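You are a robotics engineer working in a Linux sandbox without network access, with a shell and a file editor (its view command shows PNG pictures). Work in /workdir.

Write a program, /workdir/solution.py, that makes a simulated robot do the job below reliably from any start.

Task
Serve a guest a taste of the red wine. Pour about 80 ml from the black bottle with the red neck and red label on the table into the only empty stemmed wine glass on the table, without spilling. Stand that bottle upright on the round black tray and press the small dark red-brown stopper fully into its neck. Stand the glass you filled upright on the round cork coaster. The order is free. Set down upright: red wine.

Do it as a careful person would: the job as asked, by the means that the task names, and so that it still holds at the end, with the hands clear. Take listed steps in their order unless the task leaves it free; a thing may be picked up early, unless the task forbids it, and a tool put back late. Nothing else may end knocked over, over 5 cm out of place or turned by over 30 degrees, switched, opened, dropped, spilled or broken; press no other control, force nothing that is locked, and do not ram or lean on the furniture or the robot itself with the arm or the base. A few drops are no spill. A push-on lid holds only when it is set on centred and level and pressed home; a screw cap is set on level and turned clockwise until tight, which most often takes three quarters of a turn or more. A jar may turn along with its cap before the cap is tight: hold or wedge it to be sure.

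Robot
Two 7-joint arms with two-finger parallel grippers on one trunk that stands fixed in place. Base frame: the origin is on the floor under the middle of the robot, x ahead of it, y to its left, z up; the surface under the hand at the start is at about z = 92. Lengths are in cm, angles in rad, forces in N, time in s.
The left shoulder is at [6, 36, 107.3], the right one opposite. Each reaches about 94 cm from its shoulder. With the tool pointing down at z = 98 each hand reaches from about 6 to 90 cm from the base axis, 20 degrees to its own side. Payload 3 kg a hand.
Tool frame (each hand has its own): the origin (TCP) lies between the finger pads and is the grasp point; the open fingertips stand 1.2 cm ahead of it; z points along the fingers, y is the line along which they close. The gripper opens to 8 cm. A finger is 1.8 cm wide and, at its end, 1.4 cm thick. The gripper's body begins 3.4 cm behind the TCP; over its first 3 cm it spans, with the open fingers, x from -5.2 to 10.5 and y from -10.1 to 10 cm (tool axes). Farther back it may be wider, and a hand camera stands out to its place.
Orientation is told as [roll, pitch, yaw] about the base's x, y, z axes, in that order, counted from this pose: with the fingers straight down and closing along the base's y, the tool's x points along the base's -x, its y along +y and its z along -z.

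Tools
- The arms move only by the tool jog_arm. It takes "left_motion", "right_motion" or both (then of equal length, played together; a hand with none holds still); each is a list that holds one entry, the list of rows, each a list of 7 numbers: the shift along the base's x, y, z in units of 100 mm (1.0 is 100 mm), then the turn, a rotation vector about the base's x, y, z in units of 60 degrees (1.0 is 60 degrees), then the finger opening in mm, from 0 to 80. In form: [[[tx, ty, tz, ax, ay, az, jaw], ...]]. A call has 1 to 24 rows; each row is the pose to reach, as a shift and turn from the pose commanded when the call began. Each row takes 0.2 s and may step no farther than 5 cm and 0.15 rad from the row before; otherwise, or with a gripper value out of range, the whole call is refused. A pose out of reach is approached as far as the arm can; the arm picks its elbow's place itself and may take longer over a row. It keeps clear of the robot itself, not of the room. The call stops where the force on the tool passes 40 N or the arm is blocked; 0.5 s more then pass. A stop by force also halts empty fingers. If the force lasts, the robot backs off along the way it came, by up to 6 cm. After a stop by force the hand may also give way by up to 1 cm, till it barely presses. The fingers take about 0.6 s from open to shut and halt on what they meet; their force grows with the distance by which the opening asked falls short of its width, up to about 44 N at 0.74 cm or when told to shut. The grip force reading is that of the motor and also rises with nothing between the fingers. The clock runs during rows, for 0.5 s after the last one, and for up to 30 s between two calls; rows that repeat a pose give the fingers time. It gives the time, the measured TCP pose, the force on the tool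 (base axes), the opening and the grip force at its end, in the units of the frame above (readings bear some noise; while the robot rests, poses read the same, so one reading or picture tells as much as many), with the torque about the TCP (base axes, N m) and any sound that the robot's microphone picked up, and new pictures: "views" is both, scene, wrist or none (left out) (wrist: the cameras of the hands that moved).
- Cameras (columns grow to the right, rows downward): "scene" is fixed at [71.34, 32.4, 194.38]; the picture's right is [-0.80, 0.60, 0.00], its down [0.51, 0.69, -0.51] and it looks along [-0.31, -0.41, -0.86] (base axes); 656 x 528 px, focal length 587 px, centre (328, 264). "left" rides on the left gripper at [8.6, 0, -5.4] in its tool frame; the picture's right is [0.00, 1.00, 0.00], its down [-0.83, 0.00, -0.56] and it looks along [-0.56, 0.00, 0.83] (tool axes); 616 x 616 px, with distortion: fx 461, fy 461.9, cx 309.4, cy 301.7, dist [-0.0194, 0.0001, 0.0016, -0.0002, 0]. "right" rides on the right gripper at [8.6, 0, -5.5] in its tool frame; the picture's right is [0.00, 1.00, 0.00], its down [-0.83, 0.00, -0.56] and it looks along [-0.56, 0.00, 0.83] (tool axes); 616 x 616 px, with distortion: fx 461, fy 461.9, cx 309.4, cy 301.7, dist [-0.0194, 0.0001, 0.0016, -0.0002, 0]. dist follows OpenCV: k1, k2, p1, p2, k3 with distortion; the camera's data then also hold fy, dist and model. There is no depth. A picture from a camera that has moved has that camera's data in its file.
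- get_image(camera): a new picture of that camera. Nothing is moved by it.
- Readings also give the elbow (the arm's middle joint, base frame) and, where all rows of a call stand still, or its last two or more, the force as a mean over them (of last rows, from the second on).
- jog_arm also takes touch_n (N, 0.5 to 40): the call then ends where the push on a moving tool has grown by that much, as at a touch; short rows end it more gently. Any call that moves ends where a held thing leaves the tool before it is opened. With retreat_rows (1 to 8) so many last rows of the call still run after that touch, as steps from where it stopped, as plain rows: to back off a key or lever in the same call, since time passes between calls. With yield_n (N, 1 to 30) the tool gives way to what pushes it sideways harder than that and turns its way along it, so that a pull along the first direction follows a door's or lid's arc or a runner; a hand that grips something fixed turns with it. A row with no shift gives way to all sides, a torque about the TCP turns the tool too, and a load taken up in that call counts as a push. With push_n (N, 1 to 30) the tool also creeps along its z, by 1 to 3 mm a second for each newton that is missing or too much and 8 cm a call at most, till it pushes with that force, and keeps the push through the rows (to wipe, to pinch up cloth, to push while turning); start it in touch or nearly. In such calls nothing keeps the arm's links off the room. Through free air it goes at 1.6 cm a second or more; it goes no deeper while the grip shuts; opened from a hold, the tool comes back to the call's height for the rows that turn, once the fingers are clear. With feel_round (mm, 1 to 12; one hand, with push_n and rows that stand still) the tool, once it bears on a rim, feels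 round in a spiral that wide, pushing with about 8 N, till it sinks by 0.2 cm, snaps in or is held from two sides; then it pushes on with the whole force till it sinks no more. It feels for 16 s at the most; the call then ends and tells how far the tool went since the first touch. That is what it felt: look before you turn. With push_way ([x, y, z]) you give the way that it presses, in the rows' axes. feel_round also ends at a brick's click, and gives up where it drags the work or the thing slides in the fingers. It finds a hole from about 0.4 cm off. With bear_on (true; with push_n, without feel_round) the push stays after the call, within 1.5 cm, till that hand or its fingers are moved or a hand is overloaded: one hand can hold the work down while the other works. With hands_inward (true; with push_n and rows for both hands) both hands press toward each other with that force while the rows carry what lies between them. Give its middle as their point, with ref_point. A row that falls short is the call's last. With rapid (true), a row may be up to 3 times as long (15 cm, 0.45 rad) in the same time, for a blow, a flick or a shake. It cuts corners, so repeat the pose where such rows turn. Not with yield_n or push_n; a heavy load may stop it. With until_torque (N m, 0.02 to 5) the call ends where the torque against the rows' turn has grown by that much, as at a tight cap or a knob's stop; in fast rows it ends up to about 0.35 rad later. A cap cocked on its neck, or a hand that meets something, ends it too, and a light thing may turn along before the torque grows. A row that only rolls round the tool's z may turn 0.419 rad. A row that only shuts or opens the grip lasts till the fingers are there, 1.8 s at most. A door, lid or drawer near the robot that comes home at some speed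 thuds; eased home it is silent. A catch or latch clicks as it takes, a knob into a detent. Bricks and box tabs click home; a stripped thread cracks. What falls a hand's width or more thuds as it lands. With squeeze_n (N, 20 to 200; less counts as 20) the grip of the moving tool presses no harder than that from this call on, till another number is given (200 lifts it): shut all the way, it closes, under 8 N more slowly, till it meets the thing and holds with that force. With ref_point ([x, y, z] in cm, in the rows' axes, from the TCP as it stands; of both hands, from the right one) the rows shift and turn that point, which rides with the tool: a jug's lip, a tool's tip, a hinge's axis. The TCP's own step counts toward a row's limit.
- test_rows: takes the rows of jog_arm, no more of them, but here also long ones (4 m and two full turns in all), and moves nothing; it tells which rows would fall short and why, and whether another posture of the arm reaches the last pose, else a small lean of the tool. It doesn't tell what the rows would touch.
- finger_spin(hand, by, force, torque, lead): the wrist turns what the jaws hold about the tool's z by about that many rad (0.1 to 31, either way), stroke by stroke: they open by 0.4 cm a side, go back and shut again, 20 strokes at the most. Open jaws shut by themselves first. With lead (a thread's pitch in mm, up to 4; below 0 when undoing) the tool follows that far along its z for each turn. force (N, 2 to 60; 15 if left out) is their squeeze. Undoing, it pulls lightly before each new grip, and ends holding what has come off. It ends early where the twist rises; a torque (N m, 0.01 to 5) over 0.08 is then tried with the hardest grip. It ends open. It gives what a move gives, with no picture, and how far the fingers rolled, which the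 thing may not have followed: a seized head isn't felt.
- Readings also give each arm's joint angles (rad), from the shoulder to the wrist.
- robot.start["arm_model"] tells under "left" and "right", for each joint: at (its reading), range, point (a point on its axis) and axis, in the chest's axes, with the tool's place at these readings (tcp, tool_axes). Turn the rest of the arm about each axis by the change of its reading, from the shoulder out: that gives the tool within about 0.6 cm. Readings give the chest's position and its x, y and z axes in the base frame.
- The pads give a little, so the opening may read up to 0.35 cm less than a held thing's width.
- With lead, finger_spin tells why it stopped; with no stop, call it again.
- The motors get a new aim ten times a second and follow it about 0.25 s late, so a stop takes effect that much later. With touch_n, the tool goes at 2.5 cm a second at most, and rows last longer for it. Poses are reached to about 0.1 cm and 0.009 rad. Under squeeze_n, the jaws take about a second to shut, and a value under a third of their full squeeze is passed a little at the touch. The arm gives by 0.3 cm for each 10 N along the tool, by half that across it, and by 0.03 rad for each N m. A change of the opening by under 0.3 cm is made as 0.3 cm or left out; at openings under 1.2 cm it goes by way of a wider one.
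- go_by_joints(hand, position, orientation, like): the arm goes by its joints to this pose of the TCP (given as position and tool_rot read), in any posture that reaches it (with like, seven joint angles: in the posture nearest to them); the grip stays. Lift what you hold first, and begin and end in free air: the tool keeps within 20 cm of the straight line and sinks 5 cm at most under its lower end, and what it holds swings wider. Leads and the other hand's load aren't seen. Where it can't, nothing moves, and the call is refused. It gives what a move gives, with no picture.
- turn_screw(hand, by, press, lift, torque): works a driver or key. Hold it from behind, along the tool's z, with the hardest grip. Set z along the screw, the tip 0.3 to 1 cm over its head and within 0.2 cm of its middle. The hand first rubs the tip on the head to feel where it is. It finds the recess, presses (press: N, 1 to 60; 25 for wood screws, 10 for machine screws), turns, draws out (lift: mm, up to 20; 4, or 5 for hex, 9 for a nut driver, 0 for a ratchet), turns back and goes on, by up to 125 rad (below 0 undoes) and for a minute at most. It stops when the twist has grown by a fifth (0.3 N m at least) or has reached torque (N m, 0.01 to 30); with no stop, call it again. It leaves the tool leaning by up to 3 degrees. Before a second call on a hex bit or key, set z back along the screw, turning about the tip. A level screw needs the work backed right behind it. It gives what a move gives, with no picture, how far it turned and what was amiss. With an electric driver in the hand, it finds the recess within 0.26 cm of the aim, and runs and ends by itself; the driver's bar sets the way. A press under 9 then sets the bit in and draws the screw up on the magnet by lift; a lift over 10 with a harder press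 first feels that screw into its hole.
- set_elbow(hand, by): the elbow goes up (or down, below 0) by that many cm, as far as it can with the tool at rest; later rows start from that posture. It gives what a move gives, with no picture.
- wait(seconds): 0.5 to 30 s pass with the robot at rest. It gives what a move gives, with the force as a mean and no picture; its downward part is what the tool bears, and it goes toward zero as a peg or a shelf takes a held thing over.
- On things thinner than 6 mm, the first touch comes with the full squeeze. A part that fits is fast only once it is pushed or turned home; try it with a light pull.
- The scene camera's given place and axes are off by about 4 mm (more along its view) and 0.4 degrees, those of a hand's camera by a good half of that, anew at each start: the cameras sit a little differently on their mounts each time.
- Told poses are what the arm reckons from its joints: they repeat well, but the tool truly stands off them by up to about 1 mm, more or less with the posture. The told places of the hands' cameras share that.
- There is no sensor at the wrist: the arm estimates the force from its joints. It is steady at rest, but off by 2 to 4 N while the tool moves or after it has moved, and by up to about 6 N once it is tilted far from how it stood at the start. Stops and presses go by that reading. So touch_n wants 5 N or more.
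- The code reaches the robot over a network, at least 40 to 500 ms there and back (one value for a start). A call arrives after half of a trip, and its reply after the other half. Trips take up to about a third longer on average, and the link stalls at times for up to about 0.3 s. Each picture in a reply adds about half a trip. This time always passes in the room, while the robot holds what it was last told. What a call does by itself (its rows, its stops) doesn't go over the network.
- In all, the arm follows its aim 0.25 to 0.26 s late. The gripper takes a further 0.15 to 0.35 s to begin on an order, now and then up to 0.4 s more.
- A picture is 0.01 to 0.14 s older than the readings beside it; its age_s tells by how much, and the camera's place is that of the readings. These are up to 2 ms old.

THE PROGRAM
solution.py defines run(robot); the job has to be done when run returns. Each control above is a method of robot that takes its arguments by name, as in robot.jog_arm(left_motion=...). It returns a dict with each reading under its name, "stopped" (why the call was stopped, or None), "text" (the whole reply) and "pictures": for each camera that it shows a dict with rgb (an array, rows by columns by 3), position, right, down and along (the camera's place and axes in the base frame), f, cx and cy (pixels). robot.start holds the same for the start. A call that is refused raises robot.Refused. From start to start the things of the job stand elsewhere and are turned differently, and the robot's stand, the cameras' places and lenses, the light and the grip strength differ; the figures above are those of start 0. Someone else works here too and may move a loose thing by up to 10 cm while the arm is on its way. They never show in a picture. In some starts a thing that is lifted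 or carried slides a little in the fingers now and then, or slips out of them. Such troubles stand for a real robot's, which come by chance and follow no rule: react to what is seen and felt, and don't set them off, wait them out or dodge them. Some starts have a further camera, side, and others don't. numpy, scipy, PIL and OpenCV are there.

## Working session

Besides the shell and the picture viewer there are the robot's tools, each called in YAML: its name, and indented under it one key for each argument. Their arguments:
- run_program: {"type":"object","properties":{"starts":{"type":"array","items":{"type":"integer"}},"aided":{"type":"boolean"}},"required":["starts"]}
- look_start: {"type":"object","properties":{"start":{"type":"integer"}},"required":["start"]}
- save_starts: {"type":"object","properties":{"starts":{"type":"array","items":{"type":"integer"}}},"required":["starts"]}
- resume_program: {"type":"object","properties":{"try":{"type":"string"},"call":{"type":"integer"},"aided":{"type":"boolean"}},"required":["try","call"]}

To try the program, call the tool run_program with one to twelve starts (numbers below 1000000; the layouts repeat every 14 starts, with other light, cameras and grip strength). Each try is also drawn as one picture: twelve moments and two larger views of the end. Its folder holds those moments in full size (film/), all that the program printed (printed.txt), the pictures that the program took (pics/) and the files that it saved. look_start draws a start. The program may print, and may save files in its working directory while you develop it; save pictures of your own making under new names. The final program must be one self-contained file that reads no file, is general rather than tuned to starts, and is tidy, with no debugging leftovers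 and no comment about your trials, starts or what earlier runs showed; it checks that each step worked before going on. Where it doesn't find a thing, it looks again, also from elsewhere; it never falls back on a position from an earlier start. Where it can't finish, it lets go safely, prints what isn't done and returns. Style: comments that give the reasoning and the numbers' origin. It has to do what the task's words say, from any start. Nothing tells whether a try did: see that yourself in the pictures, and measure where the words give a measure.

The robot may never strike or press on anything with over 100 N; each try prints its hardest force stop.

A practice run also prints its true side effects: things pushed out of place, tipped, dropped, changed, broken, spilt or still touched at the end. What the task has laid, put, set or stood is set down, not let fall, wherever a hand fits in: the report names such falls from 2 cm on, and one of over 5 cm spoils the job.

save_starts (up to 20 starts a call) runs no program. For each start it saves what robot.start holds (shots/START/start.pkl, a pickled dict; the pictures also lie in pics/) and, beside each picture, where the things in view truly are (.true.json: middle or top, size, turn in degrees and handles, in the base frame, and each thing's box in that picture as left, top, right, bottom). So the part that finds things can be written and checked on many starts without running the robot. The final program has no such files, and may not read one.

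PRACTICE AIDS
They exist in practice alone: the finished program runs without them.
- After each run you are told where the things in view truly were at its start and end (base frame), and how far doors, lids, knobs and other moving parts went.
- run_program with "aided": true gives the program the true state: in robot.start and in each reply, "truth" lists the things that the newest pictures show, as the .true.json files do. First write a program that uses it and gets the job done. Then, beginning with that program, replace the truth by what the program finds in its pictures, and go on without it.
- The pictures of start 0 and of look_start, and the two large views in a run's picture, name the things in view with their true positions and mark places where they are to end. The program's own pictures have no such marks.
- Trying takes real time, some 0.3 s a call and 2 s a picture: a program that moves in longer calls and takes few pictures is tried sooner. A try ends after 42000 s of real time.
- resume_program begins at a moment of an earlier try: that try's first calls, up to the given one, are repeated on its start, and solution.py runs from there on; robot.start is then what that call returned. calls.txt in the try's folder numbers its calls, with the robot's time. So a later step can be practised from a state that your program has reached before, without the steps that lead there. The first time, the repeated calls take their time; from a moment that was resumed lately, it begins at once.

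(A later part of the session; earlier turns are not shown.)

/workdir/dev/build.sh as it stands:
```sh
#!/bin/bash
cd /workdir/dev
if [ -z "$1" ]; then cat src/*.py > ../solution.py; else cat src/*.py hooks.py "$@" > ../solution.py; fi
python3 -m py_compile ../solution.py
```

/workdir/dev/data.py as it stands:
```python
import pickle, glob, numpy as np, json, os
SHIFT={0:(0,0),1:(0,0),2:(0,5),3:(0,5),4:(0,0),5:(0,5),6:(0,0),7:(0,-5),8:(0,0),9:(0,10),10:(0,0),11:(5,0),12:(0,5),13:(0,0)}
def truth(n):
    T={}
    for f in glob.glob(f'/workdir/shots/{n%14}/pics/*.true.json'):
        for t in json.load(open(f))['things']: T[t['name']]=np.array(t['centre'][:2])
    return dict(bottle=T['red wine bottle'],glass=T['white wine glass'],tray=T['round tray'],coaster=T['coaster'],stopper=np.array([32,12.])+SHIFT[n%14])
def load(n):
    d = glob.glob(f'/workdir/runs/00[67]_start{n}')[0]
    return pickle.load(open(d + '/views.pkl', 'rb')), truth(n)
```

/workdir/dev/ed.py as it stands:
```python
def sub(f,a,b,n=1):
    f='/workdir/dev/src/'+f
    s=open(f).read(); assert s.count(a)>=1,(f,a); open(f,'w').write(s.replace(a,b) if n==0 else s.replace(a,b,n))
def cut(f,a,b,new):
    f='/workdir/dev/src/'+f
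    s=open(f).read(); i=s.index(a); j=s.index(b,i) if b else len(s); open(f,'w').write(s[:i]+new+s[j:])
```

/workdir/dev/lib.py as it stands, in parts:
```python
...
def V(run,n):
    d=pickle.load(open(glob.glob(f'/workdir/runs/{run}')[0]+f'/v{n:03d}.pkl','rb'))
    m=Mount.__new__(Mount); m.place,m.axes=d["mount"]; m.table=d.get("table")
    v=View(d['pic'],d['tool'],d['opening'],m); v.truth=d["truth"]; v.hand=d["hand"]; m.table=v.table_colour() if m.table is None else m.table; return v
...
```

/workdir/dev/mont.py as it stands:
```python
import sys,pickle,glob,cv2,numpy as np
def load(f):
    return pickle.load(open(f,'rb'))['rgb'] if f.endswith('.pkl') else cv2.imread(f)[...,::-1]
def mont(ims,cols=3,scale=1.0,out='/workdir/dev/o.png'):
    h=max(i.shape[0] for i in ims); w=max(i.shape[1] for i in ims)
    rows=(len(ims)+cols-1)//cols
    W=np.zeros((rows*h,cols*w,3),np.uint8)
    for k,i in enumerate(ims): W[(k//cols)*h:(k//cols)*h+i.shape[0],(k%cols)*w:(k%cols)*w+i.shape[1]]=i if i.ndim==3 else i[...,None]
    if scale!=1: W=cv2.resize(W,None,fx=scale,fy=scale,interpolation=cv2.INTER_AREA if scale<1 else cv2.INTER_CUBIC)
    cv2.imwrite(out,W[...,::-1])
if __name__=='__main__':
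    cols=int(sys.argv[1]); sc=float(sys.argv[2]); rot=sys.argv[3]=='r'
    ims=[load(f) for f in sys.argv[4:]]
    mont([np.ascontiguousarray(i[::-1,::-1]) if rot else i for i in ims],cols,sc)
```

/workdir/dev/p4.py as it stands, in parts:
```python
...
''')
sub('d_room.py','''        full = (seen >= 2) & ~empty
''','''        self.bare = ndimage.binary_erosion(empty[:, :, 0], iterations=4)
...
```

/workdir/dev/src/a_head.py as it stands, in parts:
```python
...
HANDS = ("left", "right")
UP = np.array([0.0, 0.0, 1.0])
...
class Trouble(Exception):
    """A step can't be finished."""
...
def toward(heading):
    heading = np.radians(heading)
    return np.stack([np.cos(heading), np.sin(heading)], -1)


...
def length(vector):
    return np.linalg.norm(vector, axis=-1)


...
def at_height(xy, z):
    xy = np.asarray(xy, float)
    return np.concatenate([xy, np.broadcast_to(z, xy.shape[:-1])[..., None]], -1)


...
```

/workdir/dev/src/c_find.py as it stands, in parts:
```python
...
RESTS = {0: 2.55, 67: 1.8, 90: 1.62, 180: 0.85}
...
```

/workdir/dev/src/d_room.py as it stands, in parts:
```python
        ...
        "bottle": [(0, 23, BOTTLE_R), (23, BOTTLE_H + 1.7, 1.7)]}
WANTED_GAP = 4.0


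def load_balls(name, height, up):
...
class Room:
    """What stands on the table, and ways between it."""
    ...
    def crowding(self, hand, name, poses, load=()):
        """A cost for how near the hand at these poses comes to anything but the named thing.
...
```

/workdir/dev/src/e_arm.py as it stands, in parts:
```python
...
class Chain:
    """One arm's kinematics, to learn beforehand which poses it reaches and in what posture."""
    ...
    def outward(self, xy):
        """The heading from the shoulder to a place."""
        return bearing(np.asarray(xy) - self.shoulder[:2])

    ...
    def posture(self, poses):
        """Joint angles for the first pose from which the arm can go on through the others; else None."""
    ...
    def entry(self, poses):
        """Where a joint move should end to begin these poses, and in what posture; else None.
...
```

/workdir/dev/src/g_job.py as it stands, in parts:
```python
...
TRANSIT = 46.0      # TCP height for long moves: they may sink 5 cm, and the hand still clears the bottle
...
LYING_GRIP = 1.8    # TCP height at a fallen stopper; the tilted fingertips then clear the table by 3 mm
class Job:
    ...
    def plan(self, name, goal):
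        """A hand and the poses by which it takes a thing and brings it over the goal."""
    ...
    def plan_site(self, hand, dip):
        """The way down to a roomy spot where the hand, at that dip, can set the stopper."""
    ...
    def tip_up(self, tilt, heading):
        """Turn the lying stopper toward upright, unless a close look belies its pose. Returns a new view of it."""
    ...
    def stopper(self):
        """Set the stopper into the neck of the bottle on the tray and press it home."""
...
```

```bash
cd /workdir/dev; sed -n 320,609p src/g_job.py; cat t51.py; cat z4.py; cat z2.py; cat hooks.py; cat lib.py
```

```text
        xy = arms.pose[hand][:2]
        if not self.sink(hand):
            raise Trouble(f"the {name} met nothing to stand on")
        # A touch far too early means a rim or some other thing under the foot.
        if arms.tool(hand)[0][2] - height - self.ground(xy) > 1.8:
            raise Trouble(f"something is in the way under the {name}")
        self.at[name] = at_height(xy, self.ground(xy))
        arms.release(hand)
        del self.load[hand]
        self.grasp = None
        self.rise(hand)

    def bring(self, name, target, offset, tolerance):
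        """See to it that the glass or bottle stands on the target, at that offset from its middle."""
        arms = self.arms

        def goal():
            return self.at[target] + at_height(offset, SUPPORT[target])

        for _ in range(4):
            if length(self.at[name] - goal()) < tolerance:
                return
            hand, end = self.take(name, goal())
            watcher = other_hand(hand) if name == "bottle" else hand
            # Within the tray there is no rim to get over.
            within = target == "tray" and length(self.at[name] - self.at[target]) < 9
            clear = self.floor + (2.5 if within else CARRY)
            self.lift(hand, clear)
            # Look again from 13 cm off, before the rim and before the load hides the target, and over it.
            for short in (13, 0, 0, 0):
                end[:3] = at_height(goal()[:2], arms.pose[hand][2])
                self.carry(hand, end, short)
                if short:
                    self.load[hand] = name, GRIPS[name]["height"] + self.sag(hand), self.load[hand][2]
                    arms.shift(hand, max(clear + self.load[hand][1] - end[2], 0) * UP)
                self.locate(target, [arms.look(watcher)])
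                if not short and length(goal()[:2] - end[:2]) < 0.5:
                    break
            self.put(hand)
            self.confirm(watcher, target, name)
        raise Trouble(f"the {name} doesn't stay on the {target}")

    def put_back(self, hand):
        """Stand the load where it was taken from."""
        arms, (_, height, origin) = self.arms, self.load[hand]
        if length(arms.pose[hand][:2] - origin[:2]) > 2.5:
            over = pose_at(at_height(origin[:2], max(self.floor + CARRY + height, arms.pose[hand][2])), origin)
            arms.shift(hand, (over[2] - arms.pose[hand][2]) * UP)
            self.carry(hand, over)
        low = self.ground(origin[:2]) + height + 2.5
        if arms.pose[hand][2] > low + 3:
            arms.follow(hand, [pose_at(at_height(origin[:2], low), origin)])
        self.put(hand)

    def let_go(self):
        """After a trouble: free both hands and bring them up."""
        arms = self.arms
        for hand in HANDS[::-1]:
            try:
                if hand in self.load and arms.held[hand] is not None:
                    self.put_back(hand)
            except Trouble as trouble:
                print(f"While letting go, {trouble}.")
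                # It isn't dropped from a height: it is sunk till it rests on whatever is there.
                if arms.held[hand] is not None:
                    self.sink(hand)
            if hand in self.load:           # it will be sought where it left the hand
                xy = arms.pose[hand][:2]
                self.at[self.load.pop(hand)[0]] = at_height(xy, self.ground(xy))
            arms.release(hand)
            self.rise(hand)

    # ------------------------------------------------------------ a fallen stopper

    def plan_site(self, hand, dip):
        """The way down to a roomy spot where the hand, at that dip, can set the stopper."""
        chain, sites = self.arms.chains[hand], self.room.sites()
        poses = np.array([[*xy, self.floor + RESTS[0], chain.outward(xy) + offset * chain.side, dip, 180]
                          for xy, offset in product(sites, (-15, 15, 45))]).reshape(-1, 6)
        if len(poses):
            costs = self.room.crowding(hand, "stopper", poses) + length(poses[:, :2] - self.at["stopper"][:2]) / 15
            for pose in poses[np.argsort(costs)[:min(80, (costs < 12).sum())]]:
                way = [pose + [0, 0, TRANSIT - RESTS[0], 0, 0, 0], pose + [0, 0, 2, 0, 0, 0]]
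                if chain.entry(way):
                    return way
        return None

    def plan_tipping(self, tilt, heading):
        """A hand, its way down to take the lying stopper across its head, and its way on to a site.

        Near the table the hand can swing from a dip of 112 to one of 31 degrees, which rights
        a stopper whose head points to the camera's side. Any lesser swing at least moves it
        to where there is room for the whole one.
        """
        sides = [(heading, tilt), (heading + 180, -tilt)] if tilt < 180 else [(turned, tilt) for turned in range(0, 360, 45)]
        plans = []
        for hand, (facing, swing), dip in product(HANDS, sides, (112, 100, 90, 75)):
            grasp = np.array([*(self.at["stopper"] + LYING_GRIP * UP), facing, dip, 180])
            last = np.clip(dip - swing, 31, 112)
            cost = self.room.crowding(hand, "stopper", grasp[None])[0] + abs(dip - swing - last) / 3 + abs(dip - 90) / 20
            plans.append((cost, hand, grasp, last))
        for cost, hand, grasp, last in sorted(plans, key=lambda plan: plan[0]):
            way = [np.array([*grasp[:2], self.floor + height, grasp[3], 90, 180]) for height in (TRANSIT, 14)]
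            way += [grasp + [0, 0, 5, 0, 0, 0], grasp]
            onward = cost < 70 and self.arms.chains[hand].entry(way) and self.plan_site(hand, last)
            if onward:
                return hand, way, onward
        raise Trouble("no hand can get at the fallen stopper")

    def tip_up(self, tilt, heading):
        """Turn the lying stopper toward upright, unless a close look belies its pose. Returns a new view of it."""
        arms = self.arms
        hand, way, onward = self.plan_tipping(tilt, heading)
        self.park(other_hand(hand))
        self.go(hand, way)
        arms.follow(hand, way[1:2])
        view = arms.look(hand)
        rest = self.rest_of_stopper([view], MOVED_BY)
        off, turned = self.at["stopper"][:2] - way[1][:2], (rest[1] - heading + 180) % 360 - 180 if rest else 0
        if not rest or rest[0] != tilt or length(off) > 2.5 or abs(turned) > 20:
            self.rise(hand)
            return view
        if arms.follow(hand, way[2:] + np.array([*off, 0, turned, 0, 0]), pace=1.0, touch_n=7):
            raise Trouble("the hand met something on its way round the stopper")
        arms.grip(hand, 200, GRIPS["stopper"]["width"])
        self.load[hand] = "stopper", RESTS[0], arms.pose[hand].copy()
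        arms.follow(hand, way[2::-1])
        self.go(hand, onward)
        arms.follow(hand, onward[1:])
        self.put(hand)
        return arms.look(hand)

    def stand_stopper(self):
        """See that the stopper stands on its plug. From 19 degrees of lean on, it rights itself."""
        view = self.overlook(self.free_for("stopper"), "stopper")
        for _ in range(8):
            rest = self.rest_of_stopper([view], 25)
            if rest is None or rest[0] == 0:
                return
            view = self.tip_up(*rest)
        raise Trouble("the stopper doesn't stay upright")

    # ------------------------------------------------------------ the steps

    def serve(self):
        """Bring glass and bottle to the tray, and pour."""
        if self.served:
            return
        pour = Pour(self)
        # The tall bottle would bar the glass's way; it goes first only if it crowds the glass.
        crowded = length(self.at["bottle"] - self.at["glass"]) < 17
        for name in ("bottle", "glass") if crowded else ("glass", "bottle"):
            ahead, left = ON_TRAY[name]
            self.bring(name, "tray", ahead * toward(pour.heading) + left * toward(pour.heading + 90), 1.2)
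        pour.run()

    def plug_miss(self, view, depth):
        """How far the bore lies from the tip of the plug, which hangs that far under the TCP.

        Both are found in one picture, so the camera's own errors drop out.
        """
        tip, free = view.tool[0] - depth * UP, view.free
        head = tip + rings([(1.6, 1.7), (STOPPER_H, 1.7)])
        view.free = free * (1 - view.cover(head))
        tip = refine([view], [PLUG], tip, 0.3)[0]
        view.free = free * (1 - view.cover(np.vstack([head, circle(tip, 1.0)])))
        self.at["bottle"] = refine([view], MOUTH, self.at["bottle"], 0.5)[0]
        self.note("plug", np.append(tip - view.tool[0], self.at["bottle"][:2] - tip[:2]), 0, True)
        return self.at["bottle"][:2] - tip[:2]

    def insert(self, hand):
        """Push the held stopper into the neck. The bore forgives 1 mm, and the bottle is
        too light to feel round on, so after a miss the plug is lifted and aimed anew."""
        arms, height = self.arms, GRIPS["stopper"]["height"]
        lip, depth, snaps = self.at["bottle"][2] + BOTTLE_H, height, arms.snaps
        for attempt in range(12):
            view = arms.look(hand)
            if not self.locate("bottle", [view]):
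                raise Trouble("the bottle's mouth isn't to be seen")
            off = at_height(self.at["bottle"][:2] - view.tool[0][:2], 0.0)
            if length(off) > 0.8:
                arms.shift(hand, off)
                continue
            # Should the pictures mislead, later attempts are spread round their aim.
            xy = view.tool[0][:2] + self.plug_miss(view, depth) + 0.13 * toward(137.0 * attempt) * (attempt > 3)
            if not arms.follow(hand, [pose_at(at_height(xy, lip + height + 1.3), arms.pose[hand])], pace=1.0, touch_n=6):
                arms.follow(hand, [pose_at(at_height(xy, lip + depth + 0.5), arms.pose[hand])], pace=0.4, touch_n=6)
                arms.settle(hand, xy)
            # The fit takes up to 25 N, and the force is read with some 3 N of error.
            for again in range(3):
                level = arms.push(hand, 30, 14)
                sunk = height + self.sag(hand) - (level - lip)
                self.note("pushed", np.array([level - lip, sunk]), arms.snaps - snaps, True)
                # A plug that is 1 cm in stands by itself; one that has only begun is pushed on.
                if arms.snaps > snaps or sunk > 1.0 and level - lip < depth - 1.0:
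                    return
                if again and sunk < 0.4:
                    break
            depth = level - lip                     # it stood on the lip, however it has slid
            arms.shift(hand, HOVER * UP, pace=1.0)
        raise Trouble("the stopper doesn't go into the neck")

    def press_home(self, hand):
        """Press on the stopper's top with shut fingers, and check its seat by their height."""
        arms = self.arms
        top = self.at["bottle"] + (BOTTLE_H + STOPPER_H - PLUG_H + FINGERTIP) * UP
        over = at_height(top[:2], max(top[2] + 2, arms.pose[hand][2]))
        arms.follow(hand, [pose_at(over, arms.pose[hand]), pose_at(top + 2 * UP, arms.pose[hand])])
        arms.jaw[hand] = 0
        arms.stand(hand, 3)
        proud = arms.push(hand, 30, 18) - top[2]
        self.note("proud", np.array([proud]), 0, True)
        arms.shift(hand, 2 * UP)
        arms.release(hand)
        if abs(proud) > 0.3:
            raise Trouble(f"the stopper's top is {proud:.1f} cm off its seat")

    def stopper(self):
        """Set the stopper into the neck of the bottle on the tray and press it home."""
        if self.corked:
            return
        arms, hand = self.arms, "left"
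        self.bring("bottle", "tray", np.zeros(2), WITHIN_TRAY)
        if "stopper" in self.at:
            self.stand_stopper()
            hand, end = self.take("stopper", self.at["bottle"] + (BOTTLE_H + HOVER) * UP)
            self.lift(hand, self.floor + CARRY)
            arms.shift(hand, (end[2] - arms.pose[hand][2]) * UP)
            self.carry(hand, end)
            self.insert(hand)
            arms.release(hand)
            del self.load[hand], self.sought["stopper"], self.at["stopper"]
            self.sought["bottle"] = STOPPERED_BOTTLE
        else:
            self.confirm(hand, "tray", "bottle")
        self.press_home(hand)
        self.corked = True
        self.rise(hand)

    def deliver(self):
        """Take the glass to the coaster, give the bottle the middle of the tray, and see that both stay."""
        for _ in range(3):
            self.bring("glass", "coaster", np.zeros(2), ON_COASTER)
            self.bring("bottle", "tray", np.zeros(2), 2.0)
            self.confirm(self.free_for("coaster"), "coaster", "glass")
            if self.off("glass", "coaster") < ON_COASTER:
                return
        raise Trouble("the glass doesn't stay on the coaster")

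    def persist(self, step):
        """Try a step till it is done; each round goes on from what is done already. Returns whether it is."""
        last_survey = self.surveys + SURVEYS
        for _ in range(ROUNDS):
            try:
                if self.unsure:
                    self.survey()
                step()
                return True
            except Trouble as trouble:
                print(f"Trouble: {trouble}.")
                # A slip only calls for a new grasp; after any other trouble the table is looked at afresh.
                self.unsure = not isinstance(trouble, Slipped)
                if self.unsure and self.grasp is not None:
                    self.failed.append(self.grasp)
            self.let_go()
            if self.surveys >= last_survey:
                break
        return False

    def undone(self):
        checks = {f"pouring {SERVING:.0f} ml (the glass holds {self.poured:.0f} ml)": abs(self.poured - SERVING) < 2 * SHORTFALL,
                  "standing the bottle on the tray": self.off("bottle", "tray") < WITHIN_TRAY,
                  "pressing the stopper in": self.corked,
                  "standing the glass on the coaster": self.off("glass", "coaster") < ON_COASTER}
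        return [step for step, done in checks.items() if not done]


def run(robot):
    job = Job(robot)
    try:
        if job.persist(job.serve):
            if not job.persist(job.stopper):
                job.sought.pop("stopper", None)         # the guest gets the glass all the same
            job.persist(job.deliver)
    except Trouble as trouble:
        print(f"Stopping, because {trouble}.")
    for step in job.undone():
        print(f"Not done: {step}.")
    if not job.undone():
        print(f"Served {job.poured:.0f} ml.")
from lib import *
import time,types
s=pickle.load(open('../shots/0/start.pkl','rb'))
for n in (14,21,23,26):
    W=[V(f"018_start{n}",k) for k in range(7)]; W[0].mount.table=V(f"018_start{n}",8).mount.table; T={k:at_height(v,92.) for k,v in data.truth(n).items()}
    j=Job.__new__(Job); j.at=T; j.floor=92.; j.arms=types.SimpleNamespace(chains={h:Chain(s,h) for h in HANDS})
    j.room=Room(W,T,92.,{h:j.arms.chains[h].shoulder for h in HANDS})
    T['bottle']=T['tray']+[-1,-6,.4]; T['glass']=T['tray']+[1,7.6,.4]; home=T['stopper']
    print(n,len(j.room.sites()))
    for off in ([0,0,0],[8,-8,0],T['tray']-home+[-7,0,.4]):
      for tilt,hd in ((67,0),(90,90),(90,180),(67,270),(180,0)):
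        T['stopper']=home+off; t=time.process_time()
        try: h,w,o=j.plan_tipping(tilt,hd); print(' ',tilt,hd,h,w[-1].round(),o[-1].round(),'%.1fs'%(time.process_time()-t))
        except Trouble as e: print(' ',tilt,hd,T['stopper'],e,'%.1fs'%(time.process_time()-t))

# lay the stopper down in random ways and have it stood up again
def knock(self, rng):
    arms = self.arms
    hand, end = self.take('stopper', self.at['stopper'])
    arms.shift(hand, 7 * UP)
    p = arms.pose[hand].copy()
    way = self.at['tray'][:2] - p[:2]
    by = rng.uniform(-5, 5, 2) + way * rng.choice([0, 0, .2, .6])
    axis = toward(rng.uniform(0, 360)); angle = rng.uniform(25, 40)
    arms.shift(hand, at_height(by, rng.uniform(1, 6)))
    arms.call('jog_arm', **{hand + '_motion': [[[0, 0, 0, *map(float, axis * angle * k / 6 / 60), 0, 0] for k in range(1, 7)]]})
    arms.release(hand); arms.call('wait', seconds=2)
    arms.call('jog_arm', **{hand + '_motion': [[[0, 0, 0, *map(float, -axis * angle * k / 6 / 60), 0, 80] for k in range(1, 7)]]})
    arms.held[hand] = None
    log('KNOCKED')
    raise Slipped('test')
_stopper = Job.stopper
def stopper(self):
    rng = self.__dict__.setdefault('rng', np.random.default_rng(int(abs(self.at['tray'].sum()) * 1000)))
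    if self.__dict__.setdefault('knocks', 0) < 3:
        self.stand_stopper()
        self.knocks += 1
        knock(self, rng)
    _stopper(self)
Job.stopper = stopper
def norun(self): self.job.dry = True
Pour.run = norun
Job.deliver = lambda self: None

def dry(self, gauge): self.job.note('dry', np.array([gauge.read(self.arms.look("left"), False)]), gauge.weight.mean(), True); self.job.dry = True
Pour.flow = dry

# ---- DEV HOOKS
import pickle, time
np.set_printoptions(precision=2, suppress=True, linewidth=200)
LOG = open('log.txt', 'w'); NV = [0]; TRUTH = {}
TN = {'red wine bottle': 'bottle', 'white wine glass': 'glass', 'round tray': 'tray', 'coaster': 'coaster', 'red wine stopper': 'stopper'}
def log(*a): print(*a, file=LOG, flush=True)
def _truth(r):
    for t in (r.get('truth') or []):
        if t['name'] in TN: TRUTH[TN[t['name']]] = np.array([*t['centre'][:2], t['foot_top_z'][0], t['tilt']])
_call = Arms.call
def call(self, control, **kw):
    try: s = _call(self, control, **kw)
    except Trouble as t:
        log('REFUSED', t); raise
    h = kw.get('hand') or ('left' if 'left_motion' in kw else 'right' if 'right_motion' in kw else None)
    r = self.readings
    if h: log(f"{r['clock']:6.1f} {control[:4]} {h[0]} {self.tool(h)[0]} q{np.array(r[h + '_joint angles']).round(1)} F{np.array(r[h + '_wrist_force']).round(0)} w{r[h + '_grip_width']}", {k: v for k, v in kw.items() if k.endswith('_n') or k == 'feel_round'} or '', s or '', r['text'][:400].replace('\n', ' ') if ('feel_round' in kw or (s and 'touch_n' not in kw)) else '', [(k, v) for k, v in r.items() if 'sound' in k or 'heard' in k] or '')
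    return s
Arms.call = call
def look(self, hand, settle=True):
    if settle: self.call('wait', seconds=0.5)
    r = self.robot.get_image(camera=hand); _truth(r)
    return self.view(hand, r['pictures'][hand])
Arms.look = look
_view = Arms.view
def view(self, hand, picture):
    v = _view(self, hand, picture); v.n = NV[0]; NV[0] += 1
    pickle.dump(dict(pic=dict(picture), tool=v.tool, opening=self.opening(hand), hand=hand, mount=(v.mount.place, v.mount.axes), table=v.mount.table, truth=dict(TRUTH), clock=self.readings['clock']), open(f'v{v.n:03d}.pkl', 'wb'))
    return v
Arms.view = view
def note(self, name, foot, score, found):
    log(f'   v{NV[0] - 1:03d} {name} {foot} score {score:.3f} {"" if found else "NOT FOUND"}', *(('err', foot - TRUTH[name][:3], TRUTH[name][3]) if name in TRUTH else ('true', TRUTH.get('stopper')) if name == 'rest' else ()))
Job.note = note
_swing = Arms.swing
def swing(self, hand, place, axes, posture, splits=2):
    t = self.readings['clock']; ok = _swing(self, hand, place, axes, posture, splits); r = self.readings
    log(f"{r['clock']:6.1f} swing{splits} {hand[0]} {'ok' if ok else 'REFUSED'} {pose_of(place, axes)} q{np.array(r[hand + '_joint angles']).round(1)} like{posture.round(1)}")
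    return ok
Arms.swing = swing
for _n in ('survey', 'serve', 'stopper', 'deliver', 'let_go'):
    def _wrap(f, n):
        def g(self):
            log('STEP', n, self.arms.readings['clock'], 'wall', time.strftime('%H:%M:%S'))
            try: return f(self)
            except Trouble as t: log('TROUBLE', t); raise
            except Exception:
                import traceback; log(traceback.format_exc()); raise
        return g
    setattr(Job, _n, _wrap(getattr(Job, _n), _n))
import glob
for f in sorted(glob.glob('/workdir/dev/src/[a-y]_*.py')): exec(compile(open(f).read(),f,'exec'))
import data, pickle
np.set_printoptions(precision=2,suppress=True,linewidth=200)
from mont import mont
def V(run,n):
    d=pickle.load(open(glob.glob(f'/workdir/runs/{run}')[0]+f'/v{n:03d}.pkl','rb'))
    m=Mount.__new__(Mount); m.place,m.axes=d["mount"]; m.table=d.get("table")
    v=View(d['pic'],d['tool'],d['opening'],m); v.truth=d["truth"]; v.hand=d["hand"]; m.table=v.table_colour() if m.table is None else m.table; return v
def draw(v,parts,foot,col=(0,255,0),im=None,step=3):
    im=v.rgb.copy() if im is None else im
    for part in parts:
        for u in v.project(outline(v,part,np.array(foot,float))[0])[::step]: cv2.circle(im,(int(round(u[0])),int(round(u[1]))),1,col,-1)
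    return im
def views_of(n):
    D,T=data.load(n); M={}; W=[]
    for d in D:
        M.setdefault(d['cam'],Mount(d,d['tool']))
        v=View(d,d['tool'],d['width'],M[d['cam']]); v.cam=d['cam']; W.append(v)
    for h in HANDS: M[h].calibrate([w for w in W if w.cam==h])
    return W,{k:at_height(v,92.) for k,v in T.items()}
```

```bash
cd /workdir/dev; time python3 t51.py; nproc; free -g; df -h /workdir | tail -1
```

```text
14 192
  67 0 left [ 32.  12.  94.   0.  90. 180.] [ 28.  -2.  97. -15.  31. 180.] 8.4s
  90 90 left [ 32.  12.  94.  90.  90. 180.] [ 28.  -2.  97. -15.  31. 180.] 9.6s
  90 180 right [ 32.  12.  94. 180. 112. 180.] [ 28.   7.  97.  18.  31. 180.] 0.3s
  67 270 left [ 32.  12.  94. 270. 100. 180.] [ 28.  -2.  97. -15.  33. 180.] 9.2s
  180 0 right [ 32.  12.  94. 180. 112. 180.] [ 28.   7.  97.  18.  31. 180.] 0.8s
  67 0 [40.  4. 92.] no hand can get at the fallen stopper 0.0s
  90 90 [40.  4. 92.] no hand can get at the fallen stopper 0.0s
  90 180 [40.  4. 92.] no hand can get at the fallen stopper 0.0s
  67 270 [40.  4. 92.] no hand can get at the fallen stopper 0.0s
  180 0 [40.  4. 92.] no hand can get at the fallen stopper 0.0s
  67 0 left [ 43.   2.  94. 180. 112. 180.] [ 25.  -8.  97. -22. 112. 180.] 0.3s
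  90 90 [43.3  2.2 92.4] no hand can get at the fallen stopper 0.0s
  90 180 left [ 43.   2.  94. 180. 112. 180.] [ 28.  -2.  97. -15.  31. 180.] 0.4s
  67 270 [43.3  2.2 92.4] no hand can get at the fallen stopper 0.0s
  180 0 left [ 43.   2.  94. 180. 112. 180.] [ 28.  -2.  97. -15.  31. 180.] 0.4s
21 214
  67 0 left [ 32.   7.  94.   0. 100. 180.] [ 34.   4.  97.  -4.  33. 180.] 0.2s
  90 90 left [ 32.   7.  94.  90. 112. 180.] [ 34.   4.  97.  -4.  31. 180.] 0.1s
  90 180 left [ 32.   7.  94. 180. 112. 180.] [ 34.   4.  97.  -4.  31. 180.] 0.1s
  67 270 left [ 32.   7.  94. 270. 100. 180.] [ 34.   4.  97.  -4.  33. 180.] 0.3s
  180 0 left [ 32.   7.  94.  45. 112. 180.] [ 34.   4.  97.  -4.  31. 180.] 0.1s
  67 0 left [ 40.  -1.  94.   0.  90. 180.] [ 40.  -2.  97.  -3.  31. 180.] 0.1s
  90 90 left [ 40.  -1.  94.  90. 112. 180.] [ 40.  -2.  97.  -3.  31. 180.] 0.1s
  90 180 left [ 40.  -1.  94. 180. 112. 180.] [ 40.  -2.  97.  -3.  31. 180.] 0.1s
  67 270 left [ 40.  -1.  94. 270. 100. 180.] [ 40.  -2.  97.  -3.  33. 180.] 0.3s
  180 0 left [ 40.  -1.  94. 180. 112. 180.] [ 40.  -2.  97.  -3.  31. 180.] 0.1s
  67 0 left [ 55.   8.  94. 180. 112. 180.] [ 34.   4.  97. -34. 112. 180.] 0.1s
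  90 90 [54.6  7.7 92.4] no hand can get at the fallen stopper 0.0s
  90 180 left [ 55.   8.  94. 180. 112. 180.] [ 40.   7.  97. -25.  31. 180.] 0.1s
  67 270 [54.6  7.7 92.4] no hand can get at the fallen stopper 0.0s
  180 0 left [ 55.   8.  94. 180. 112. 180.] [ 40.   7.  97. -25.  31. 180.] 0.1s
23 182
  67 0 [32. 22. 92.] no hand can get at the fallen stopper 2.5s
  90 90 [32. 22. 92.] no hand can get at the fallen stopper 2.7s
  90 180 [32. 22. 92.] no hand can get at the fallen stopper 2.5s
  67 270 [32. 22. 92.] no hand can get at the fallen stopper 2.8s
  180 0 [32. 22. 92.] no hand can get at the fallen stopper 10.8s
  67 0 [40. 14. 92.] no hand can get at the fallen stopper 0.0s
  90 90 [40. 14. 92.] no hand can get at the fallen stopper 0.0s
  90 180 [40. 14. 92.] no hand can get at the fallen stopper 0.0s
  67 270 [40. 14. 92.] no hand can get at the fallen stopper 0.0s
  180 0 [40. 14. 92.] no hand can get at the fallen stopper 0.0s
  67 0 left [ 48.  20.  94. 180. 112. 180.] [ 31.  34.  97.  10. 112. 180.] 0.3s
  90 90 [48.3 20.  92.4] no hand can get at the fallen stopper 0.0s
  90 180 left [ 48.  20.  94. 180. 112. 180.] [ 43.  -2.  97.  -1.  31. 180.] 5.5s
  67 270 [48.3 20.  92.4] no hand can get at the fallen stopper 0.0s
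  180 0 left [ 48.  20.  94. 180. 112. 180.] [ 43.  -2.  97.  -1.  31. 180.] 5.6s
26 205
  67 0 right [ 32.  17.  94.   0.  90. 180.] [ 28.  22.  97.  24.  31. 180.] 0.3s
  90 90 [32. 17. 92.] no hand can get at the fallen stopper 0.0s
  90 180 right [ 32.  17.  94. 180. 112. 180.] [ 28.  22.  97.  24.  31. 180.] 0.3s
  67 270 [32. 17. 92.] no hand can get at the fallen stopper 0.0s
  180 0 right [ 32.  17.  94. 180. 112. 180.] [ 28.  22.  97.  24.  31. 180.] 0.4s
  67 0 [40.  9. 92.] no hand can get at the fallen stopper 0.0s
  90 90 [40.  9. 92.] no hand can get at the fallen stopper 0.0s
  90 180 [40.  9. 92.] no hand can get at the fallen stopper 0.0s
  67 270 [40.  9. 92.] no hand can get at the fallen stopper 0.0s
  180 0 left [ 40.   9.  94. 135. 112. 180.] [ 31.   4.  97.  -7.  31. 180.] 0.1s
  67 0 left [ 44.  14.  94. 180. 112. 180.] [ 28.  -2.  97. -15. 112. 180.] 0.5s
  90 90 [44.1 14.4 92.4] no hand can get at the fallen stopper 0.0s
  90 180 left [ 44.  14.  94. 180. 112. 180.] [ 31.   4.  97.  -7.  31. 180.] 0.1s
  67 270 [44.1 14.4 92.4] no hand can get at the fallen stopper 0.0s
  180 0 left [ 44.  14.  94. 180. 112. 180.] [ 31.   4.  97.  -7.  31. 180.] 0.1s
2
               total        used        free      shared  buff/cache   available
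Mem:               3           0           3           0           0           3
Swap:              0           0           0
/dev/vda        252G  7.5G   74G  10% /
real	1m11.032s
user	1m9.492s
sys	0m0.449s
```

```bash
cd /workdir/dev; cat > t52.py <<'E'
from lib import *
import time,types
s=pickle.load(open('../shots/0/start.pkl','rb'))
n=23
W=[V(f"018_start{n}",k) for k in range(7)]; W[0].mount.table=V(f"018_start{n}",8).mount.table; T={k:at_height(v,92.) for k,v in data.truth(n).items()}
j=Job.__new__(Job); j.at=T; j.floor=92.; j.arms=types.SimpleNamespace(chains={h:Chain(s,h) for h in HANDS})
j.room=Room(W,T,92.,{h:j.arms.chains[h].shoulder for h in HANDS})
T['bottle']=T['tray']+[-1,-6,.4]; T['glass']=T['tray']+[1,7.6,.4]; print(T)
for hand in HANDS:
  for facing in range(0,360,45):
    out=[]
    for dip in (112,100,90,75):
        grasp=np.array([*(T['stopper']+LYING_GRIP*UP),facing,dip,180])
        way = [np.array([*grasp[:2], 92 + height, grasp[3], 90, 180]) for height in (TRANSIT, 14)]
        way += [grasp + [0, 0, 5, 0, 0, 0], grasp]
        out.append((round(j.room.crowding(hand,'stopper',grasp[None])[0]), j.arms.chains[hand].entry(way) is not None, j.arms.chains[hand].posture(way[1:]) is not None))
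    print(hand,facing,out)
# where is the dip-31 pose reachable, relative to the shoulder
for hand in ('left',):
  c=j.arms.chains[hand]
  for dip in (31,45,60,90,112):
    for off in (-15,15,45):
      print(dip,off,[int(c.entry([p+[0,0,TRANSIT-2.55,0,0,0],p+[0,0,2,0,0,0]]) is not None) for r in range(25,90,5) for p in [np.array([*(c.shoulder[:2]+r*toward(-30)),94.55,-30+off,dip,180])]])
E
python3 t52.py; ls /workdir/runs/018_start14 | head -30 | tr '\n' ' '
```

```text
{'bottle': array([54.3, 14. , 92.4]), 'glass': array([56.3, 27.6, 92.4]), 'tray': array([55.3, 20. , 92. ]), 'coaster': array([30.2,  4.6, 92. ]), 'stopper': array([32., 22., 92.])}
left 0 [(95, False, False), (5, False, False), (0, False, False), (0, False, False)]
left 45 [(5, False, False), (5, False, False), (2, False, False), (3, False, False)]
left 90 [(3, False, False), (2, False, False), (2, False, False), (3, False, False)]
left 135 [(0, False, False), (1, False, False), (2, False, False), (3, False, False)]
left 180 [(0, False, False), (0, False, False), (0, False, False), (4, False, False)]
left 225 [(1, False, False), (2, False, False), (2, False, False), (3, False, False)]
left 270 [(3, False, False), (2, False, False), (2, False, False), (3, False, False)]
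left 315 [(70, False, False), (5, False, False), (2, False, False), (0, False, False)]
right 0 [(95, False, True), (5, False, True), (0, False, True), (0, False, True)]
right 45 [(5, False, True), (5, False, True), (2, False, True), (3, False, True)]
right 90 [(3, False, False), (2, False, False), (2, False, False), (3, False, False)]
right 135 [(0, False, False), (1, False, False), (2, False, True), (3, False, True)]
right 180 [(0, False, True), (0, False, True), (0, False, True), (4, False, True)]
right 225 [(1, False, True), (2, False, True), (2, False, True), (3, False, True)]
right 270 [(3, False, True), (2, False, True), (2, False, True), (3, False, True)]
right 315 [(70, False, True), (5, False, True), (2, False, True), (0, False, True)]
31 -15 [0, 0, 0, 0, 0, 0, 0, 0, 0, 0, 1, 1, 1]
31 15 [0, 0, 0, 0, 1, 1, 1, 1, 1, 1, 1, 1, 1]
31 45 [0, 0, 0, 0, 1, 1, 1, 1, 1, 1, 1, 1, 0]
45 -15 [0, 0, 0, 0, 0, 0, 0, 1, 0, 0, 0, 0, 0]
45 15 [0, 0, 0, 0, 0, 0, 1, 1, 1, 1, 1, 1, 0]
45 45 [0, 0, 0, 1, 1, 1, 1, 1, 1, 1, 1, 0, 0]
60 -15 [0, 0, 0, 0, 1, 1, 0, 1, 0, 0, 0, 0, 0]
60 15 [0, 0, 0, 0, 1, 1, 1, 1, 1, 1, 0, 0, 0]
60 45 [0, 0, 0, 1, 1, 1, 1, 1, 1, 1, 0, 0, 0]
90 -15 [0, 0, 1, 1, 1, 1, 1, 0, 0, 0, 0, 0, 0]
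90 15 [0, 0, 1, 1, 1, 1, 1, 0, 0, 0, 0, 0, 0]
90 45 [0, 0, 1, 1, 1, 1, 1, 0, 0, 0, 0, 0, 0]
112 -15 [1, 1, 1, 1, 1, 0, 0, 0, 0, 0, 0, 0, 0]
112 15 [1, 1, 1, 1, 1, 0, 0, 0, 0, 0, 0, 0, 0]
112 45 [0, 1, 1, 1, 1, 1, 0, 0, 0, 0, 0, 0, 0]
calls.txt film film.png log.txt pics printed.txt solution.py v000.pkl v001.pkl v002.pkl v003.pkl v004.pkl v005.pkl v006.pkl v007.pkl v008.pkl v009.pkl v010.pkl v011.pkl v012.pkl v013.pkl v014.pkl v015.pkl v016.pkl v017.pkl v018.pkl v019.pkl v020.pkl v021.pkl v022.pkl 
```

```bash
cd /workdir/dev; cat > e2.py <<'E'
from ed import *
cut('g_job.py','    def plan_site(self','    def tip_up(','''    def plan_site(self, hand, dip):
        """The way down to a roomy spot where the hand, at that dip, can set the stopper."""
        chain, sites = self.arms.chains[hand], self.room.sites()
        # Level fingers reach the table from 42 cm out; the steeper they are, the less far they reach.
        distance = length(sites - chain.shoulder[:2])
        sites = sites[(distance > 42) & (distance < 100 - 0.45 * dip)]
        poses = np.array([[*xy, self.floor + RESTS[0], chain.outward(xy) + offset * chain.side, dip, 180]
                          for xy, offset in product(sites, (15, 45))]).reshape(-1, 6)
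        if len(poses):
            costs = self.room.crowding(hand, "stopper", poses) + length(poses[:, :2] - self.at["stopper"][:2]) / 15
            for pose in poses[np.argsort(costs)[:min(20, (costs < 12).sum())]]:
                way = [pose + [0, 0, TRANSIT - RESTS[0], 0, 0, 0], pose + [0, 0, 2, 0, 0, 0]]
                if chain.entry(way):
                    return way
        return None

    def plan_tipping(self, tilt, heading):
        """A hand, its way down to take the lying stopper, and its way on to a site.

        Near the table the hand can swing from a dip of 112 to one of 31 degrees, which rights
        a stopper whose head points to the camera's side. Any lesser swing, or a grasp from
        end to end, at least moves it to where there is room for the whole one.
        """
        plans = []
        for hand, turned, dip in product(HANDS, (0, 90, 180, 270), (112, 100, 90, 75)):
            grasp = np.array([*(self.at["stopper"] + LYING_GRIP * UP), heading + turned, dip, 180])
            swing = tilt * (np.cos(np.radians(turned)) if tilt < 180 else 1)
            last = np.clip(dip - swing, 31, 112)
            cost = self.room.crowding(hand, "stopper", grasp[None])[0]
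            if cost < TOUCHING:
                plans.append((cost + (tilt - abs(dip - last)) / 3 + abs(dip - 90) / 20, hand, grasp, last))
        for (_, hand, grasp, last), lean in product(sorted(plans, key=lambda plan: plan[0]), (0, -25, 25)):
            # High up the arm reaches less far, unless the hand leans outward.
            way = [grasp + [0, 0, up, 0, 0, 0] for up in (TRANSIT - LYING_GRIP, 12, 5, 0)]
            way[0][4] += lean
            onward = self.arms.chains[hand].entry(way) and self.plan_site(hand, last)
            if onward:
                return hand, way, onward
        raise Trouble("no hand can get at the fallen stopper")

''')
sub('d_room.py','WANTED_GAP = 4.0\n','WANTED_GAP = 4.0\nTOUCHING = 66.0         # what crowding() gives where no gap is left\n')
sub('g_job.py','way[2:] + np.array([*off, 0, turned, 0, 0])','np.add(way[2:], [*off, 0, turned, 0, 0])')
E
python3 e2.py; sed -i 's/for off in (\[0,0,0\],\[8,-8,0\],/for off in ([0,0,0],(T["tray"]-home)*(1-18\/length(T["tray"]-home)),/' t51.py; time python3 t51.py
```

```text
14 192
  67 0 left [ 32.  12.  94.   0.  90. 180.] [ 28.  -2.  97. -15.  31. 180.] 0.1s
  90 90 right [ 32.  12.  94. 180. 112. 180.] [ 25.   7.  97.  51. 112. 180.] 1.8s
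  90 180 right [ 32.  12.  94. 180. 112. 180.] [ 28.   7.  97.  18.  31. 180.] 0.6s
  67 270 right [ 32.  12.  94. 540. 112. 180.] [ 25.   7.  97.  51. 112. 180.] 0.6s
  180 0 right [ 32.  12.  94. 180. 112. 180.] [ 28.   7.  97.  18.  31. 180.] 0.6s
  67 0 left [ 34.  11.  94.   0.  90. 180.] [ 28.  -2.  97. -15.  31. 180.] 0.1s
  90 90 left [ 34.  11.  94. 180.  90. 180.] [ 28.  -2.  97. -15.  90. 180.] 0.1s
  90 180 right [ 34.  11.  94. 180. 112. 180.] [ 28.   7.  97.  18.  31. 180.] 0.6s
  67 270 left [ 34.  11.  94. 360.  90. 180.] [ 28.  -2.  97. -15.  90. 180.] 0.1s
  180 0 right [ 34.  11.  94. 180. 112. 180.] [ 28.   7.  97.  18.  31. 180.] 0.6s
  67 0 left [ 43.   2.  94. 180. 112. 180.] [ 25.  -8.  97. -22. 112. 180.] 0.1s
  90 90 left [ 43.   2.  94. 180. 112. 180.] [ 25.  -8.  97. -22. 112. 180.] 0.1s
  90 180 left [ 43.   2.  94. 180. 112. 180.] [ 28.  -2.  97. -15.  31. 180.] 0.1s
  67 270 left [ 43.   2.  94. 540. 112. 180.] [ 25.  -8.  97. -22. 112. 180.] 0.1s
  180 0 left [ 43.   2.  94. 180. 112. 180.] [ 28.  -2.  97. -15.  31. 180.] 0.1s
21 214
  67 0 left [ 32.   7.  94.   0. 100. 180.] [ 34.   4.  97.  -4.  33. 180.] 0.2s
  90 90 left [ 32.   7.  94.  90. 112. 180.] [ 34.   4.  97.  -4.  31. 180.] 0.1s
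  90 180 left [ 32.   7.  94. 180. 112. 180.] [ 34.   4.  97.  -4.  31. 180.] 0.1s
  67 270 left [ 32.   7.  94. 270. 100. 180.] [ 34.   4.  97.  -4.  33. 180.] 0.3s
  180 0 left [ 32.   7.  94.  90. 112. 180.] [ 34.   4.  97.  -4.  31. 180.] 0.1s
  67 0 left [ 44.   7.  94.   0. 100. 180.] [ 40.   7.  97.   5.  33. 180.] 0.1s
  90 90 left [ 44.   7.  94. 360.  90. 180.] [ 40.   7.  97.   5.  90. 180.] 0.1s
  90 180 left [ 44.   7.  94. 180. 112. 180.] [ 40.   7.  97.   5.  31. 180.] 0.1s
  67 270 left [ 44.   7.  94. 540.  90. 180.] [ 40.   7.  97.   5.  90. 180.] 0.1s
  180 0 left [ 44.   7.  94. 180. 112. 180.] [ 40.   7.  97.   5.  31. 180.] 0.1s
  67 0 left [ 55.   8.  94. 180. 112. 180.] [ 34.   4.  97. -34. 112. 180.] 0.1s
  90 90 left [ 55.   8.  94. 180. 112. 180.] [ 34.   4.  97. -34. 112. 180.] 0.1s
  90 180 left [ 55.   8.  94. 180. 112. 180.] [ 40.   7.  97.   5.  31. 180.] 0.1s
  67 270 left [ 55.   8.  94. 540. 112. 180.] [ 34.   4.  97. -34. 112. 180.] 0.1s
  180 0 left [ 55.   8.  94. 180. 112. 180.] [ 40.   7.  97.   5.  31. 180.] 0.1s
23 182
  67 0 right [ 32.  22.  94.   0.  90. 180.] [ 34.  16.  97.  17.  31. 180.] 0.9s
  90 90 right [ 32.  22.  94. 270.  75. 180.] [ 37.  -5.  97.  30. 112. 180.] 5.1s
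  90 180 right [ 32.  22.  94. 180. 112. 180.] [ 34.  16.  97.  17.  31. 180.] 0.6s
  67 270 right [ 32.  22.  94. 270. 100. 180.] [ 34.  16.  97.  17.  33. 180.] 0.7s
  180 0 right [ 32.  22.  94. 180. 112. 180.] [ 34.  16.  97.  17.  31. 180.] 0.6s
  67 0 left [ 37.  22.  94.   0. 100. 180.] [ 40.  -2.  97.  -3.  33. 180.] 0.1s
  90 90 left [ 37.  22.  94. 180.  90. 180.] [ 40.  -2.  97.  -3.  90. 180.] 0.1s
  90 180 right [ 37.  22.  94. 180. 112. 180.] [ 34.  16.  97.  17.  31. 180.] 0.9s
  67 270 left [ 37.  22.  94. 540.  90. 180.] [ 40.  -2.  97.  -3.  90. 180.] 0.1s
  180 0 right [ 37.  22.  94. 180. 112. 180.] [ 34.  16.  97.  17.  31. 180.] 1.0s
  67 0 left [ 48.  20.  94. 180. 112. 180.] [ 49.  46.  97.  58. 112. 180.] 0.1s
  90 90 left [ 48.  20.  94. 180. 112. 180.] [ 49.  46.  97.  58. 112. 180.] 0.1s
  90 180 left [ 48.  20.  94. 180. 112. 180.] [ 43.  -2.  97.  -1.  31. 180.] 0.1s
  67 270 left [ 48.  20.  94. 540. 112. 180.] [ 49.  46.  97.  58. 112. 180.] 0.1s
  180 0 left [ 48.  20.  94. 180. 112. 180.] [ 43.  -2.  97.  -1.  31. 180.] 0.1s
26 205
  67 0 right [ 32.  17.  94.   0.  90. 180.] [ 28.  22.  97.  24.  31. 180.] 0.7s
  90 90 right [ 32.  17.  94. 180.  90. 180.] [ 25.  19.  97.  26.  90. 180.] 1.3s
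  90 180 right [ 32.  17.  94. 180. 112. 180.] [ 28.  22.  97.  24.  31. 180.] 0.6s
  67 270 right [ 32.  17.  94. 540.  90. 180.] [ 25.  19.  97.  26.  90. 180.] 0.8s
  180 0 right [ 32.  17.  94. 180. 112. 180.] [ 28.  22.  97.  24.  31. 180.] 0.6s
  67 0 left [ 33.  17.  94.   0. 100. 180.] [ 31.   1.  97.  -9.  33. 180.] 0.1s
  90 90 right [ 33.  17.  94. 180.  90. 180.] [ 25.  19.  97.  26.  90. 180.] 1.8s
  90 180 right [ 33.  17.  94. 180. 112. 180.] [ 28.  22.  97.  24.  31. 180.] 0.6s
  67 270 right [ 33.  17.  94. 540.  90. 180.] [ 25.  19.  97.  26.  90. 180.] 1.1s
  180 0 left [ 33.  17.  94.   0. 112. 180.] [ 31.   1.  97.  -9.  31. 180.] 0.1s
  67 0 left [ 44.  14.  94. 180. 112. 180.] [ 28.  -2.  97. -15. 112. 180.] 0.1s
  90 90 left [ 44.  14.  94. 180. 112. 180.] [ 28.  -2.  97. -15. 112. 180.] 0.1s
  90 180 left [ 44.  14.  94. 180. 112. 180.] [ 31.   1.  97.  -9.  31. 180.] 0.1s
  67 270 left [ 44.  14.  94. 540. 112. 180.] [ 28.  -2.  97. -15. 112. 180.] 0.1s
  180 0 left [ 44.  14.  94. 180. 112. 180.] [ 31.   1.  97.  -9.  31. 180.] 0.1s
real	0m29.955s
user	0m29.222s
sys	0m0.356s
```

```bash
cd /workdir/dev; ./build.sh z4.py
```

```text
(no output)
```

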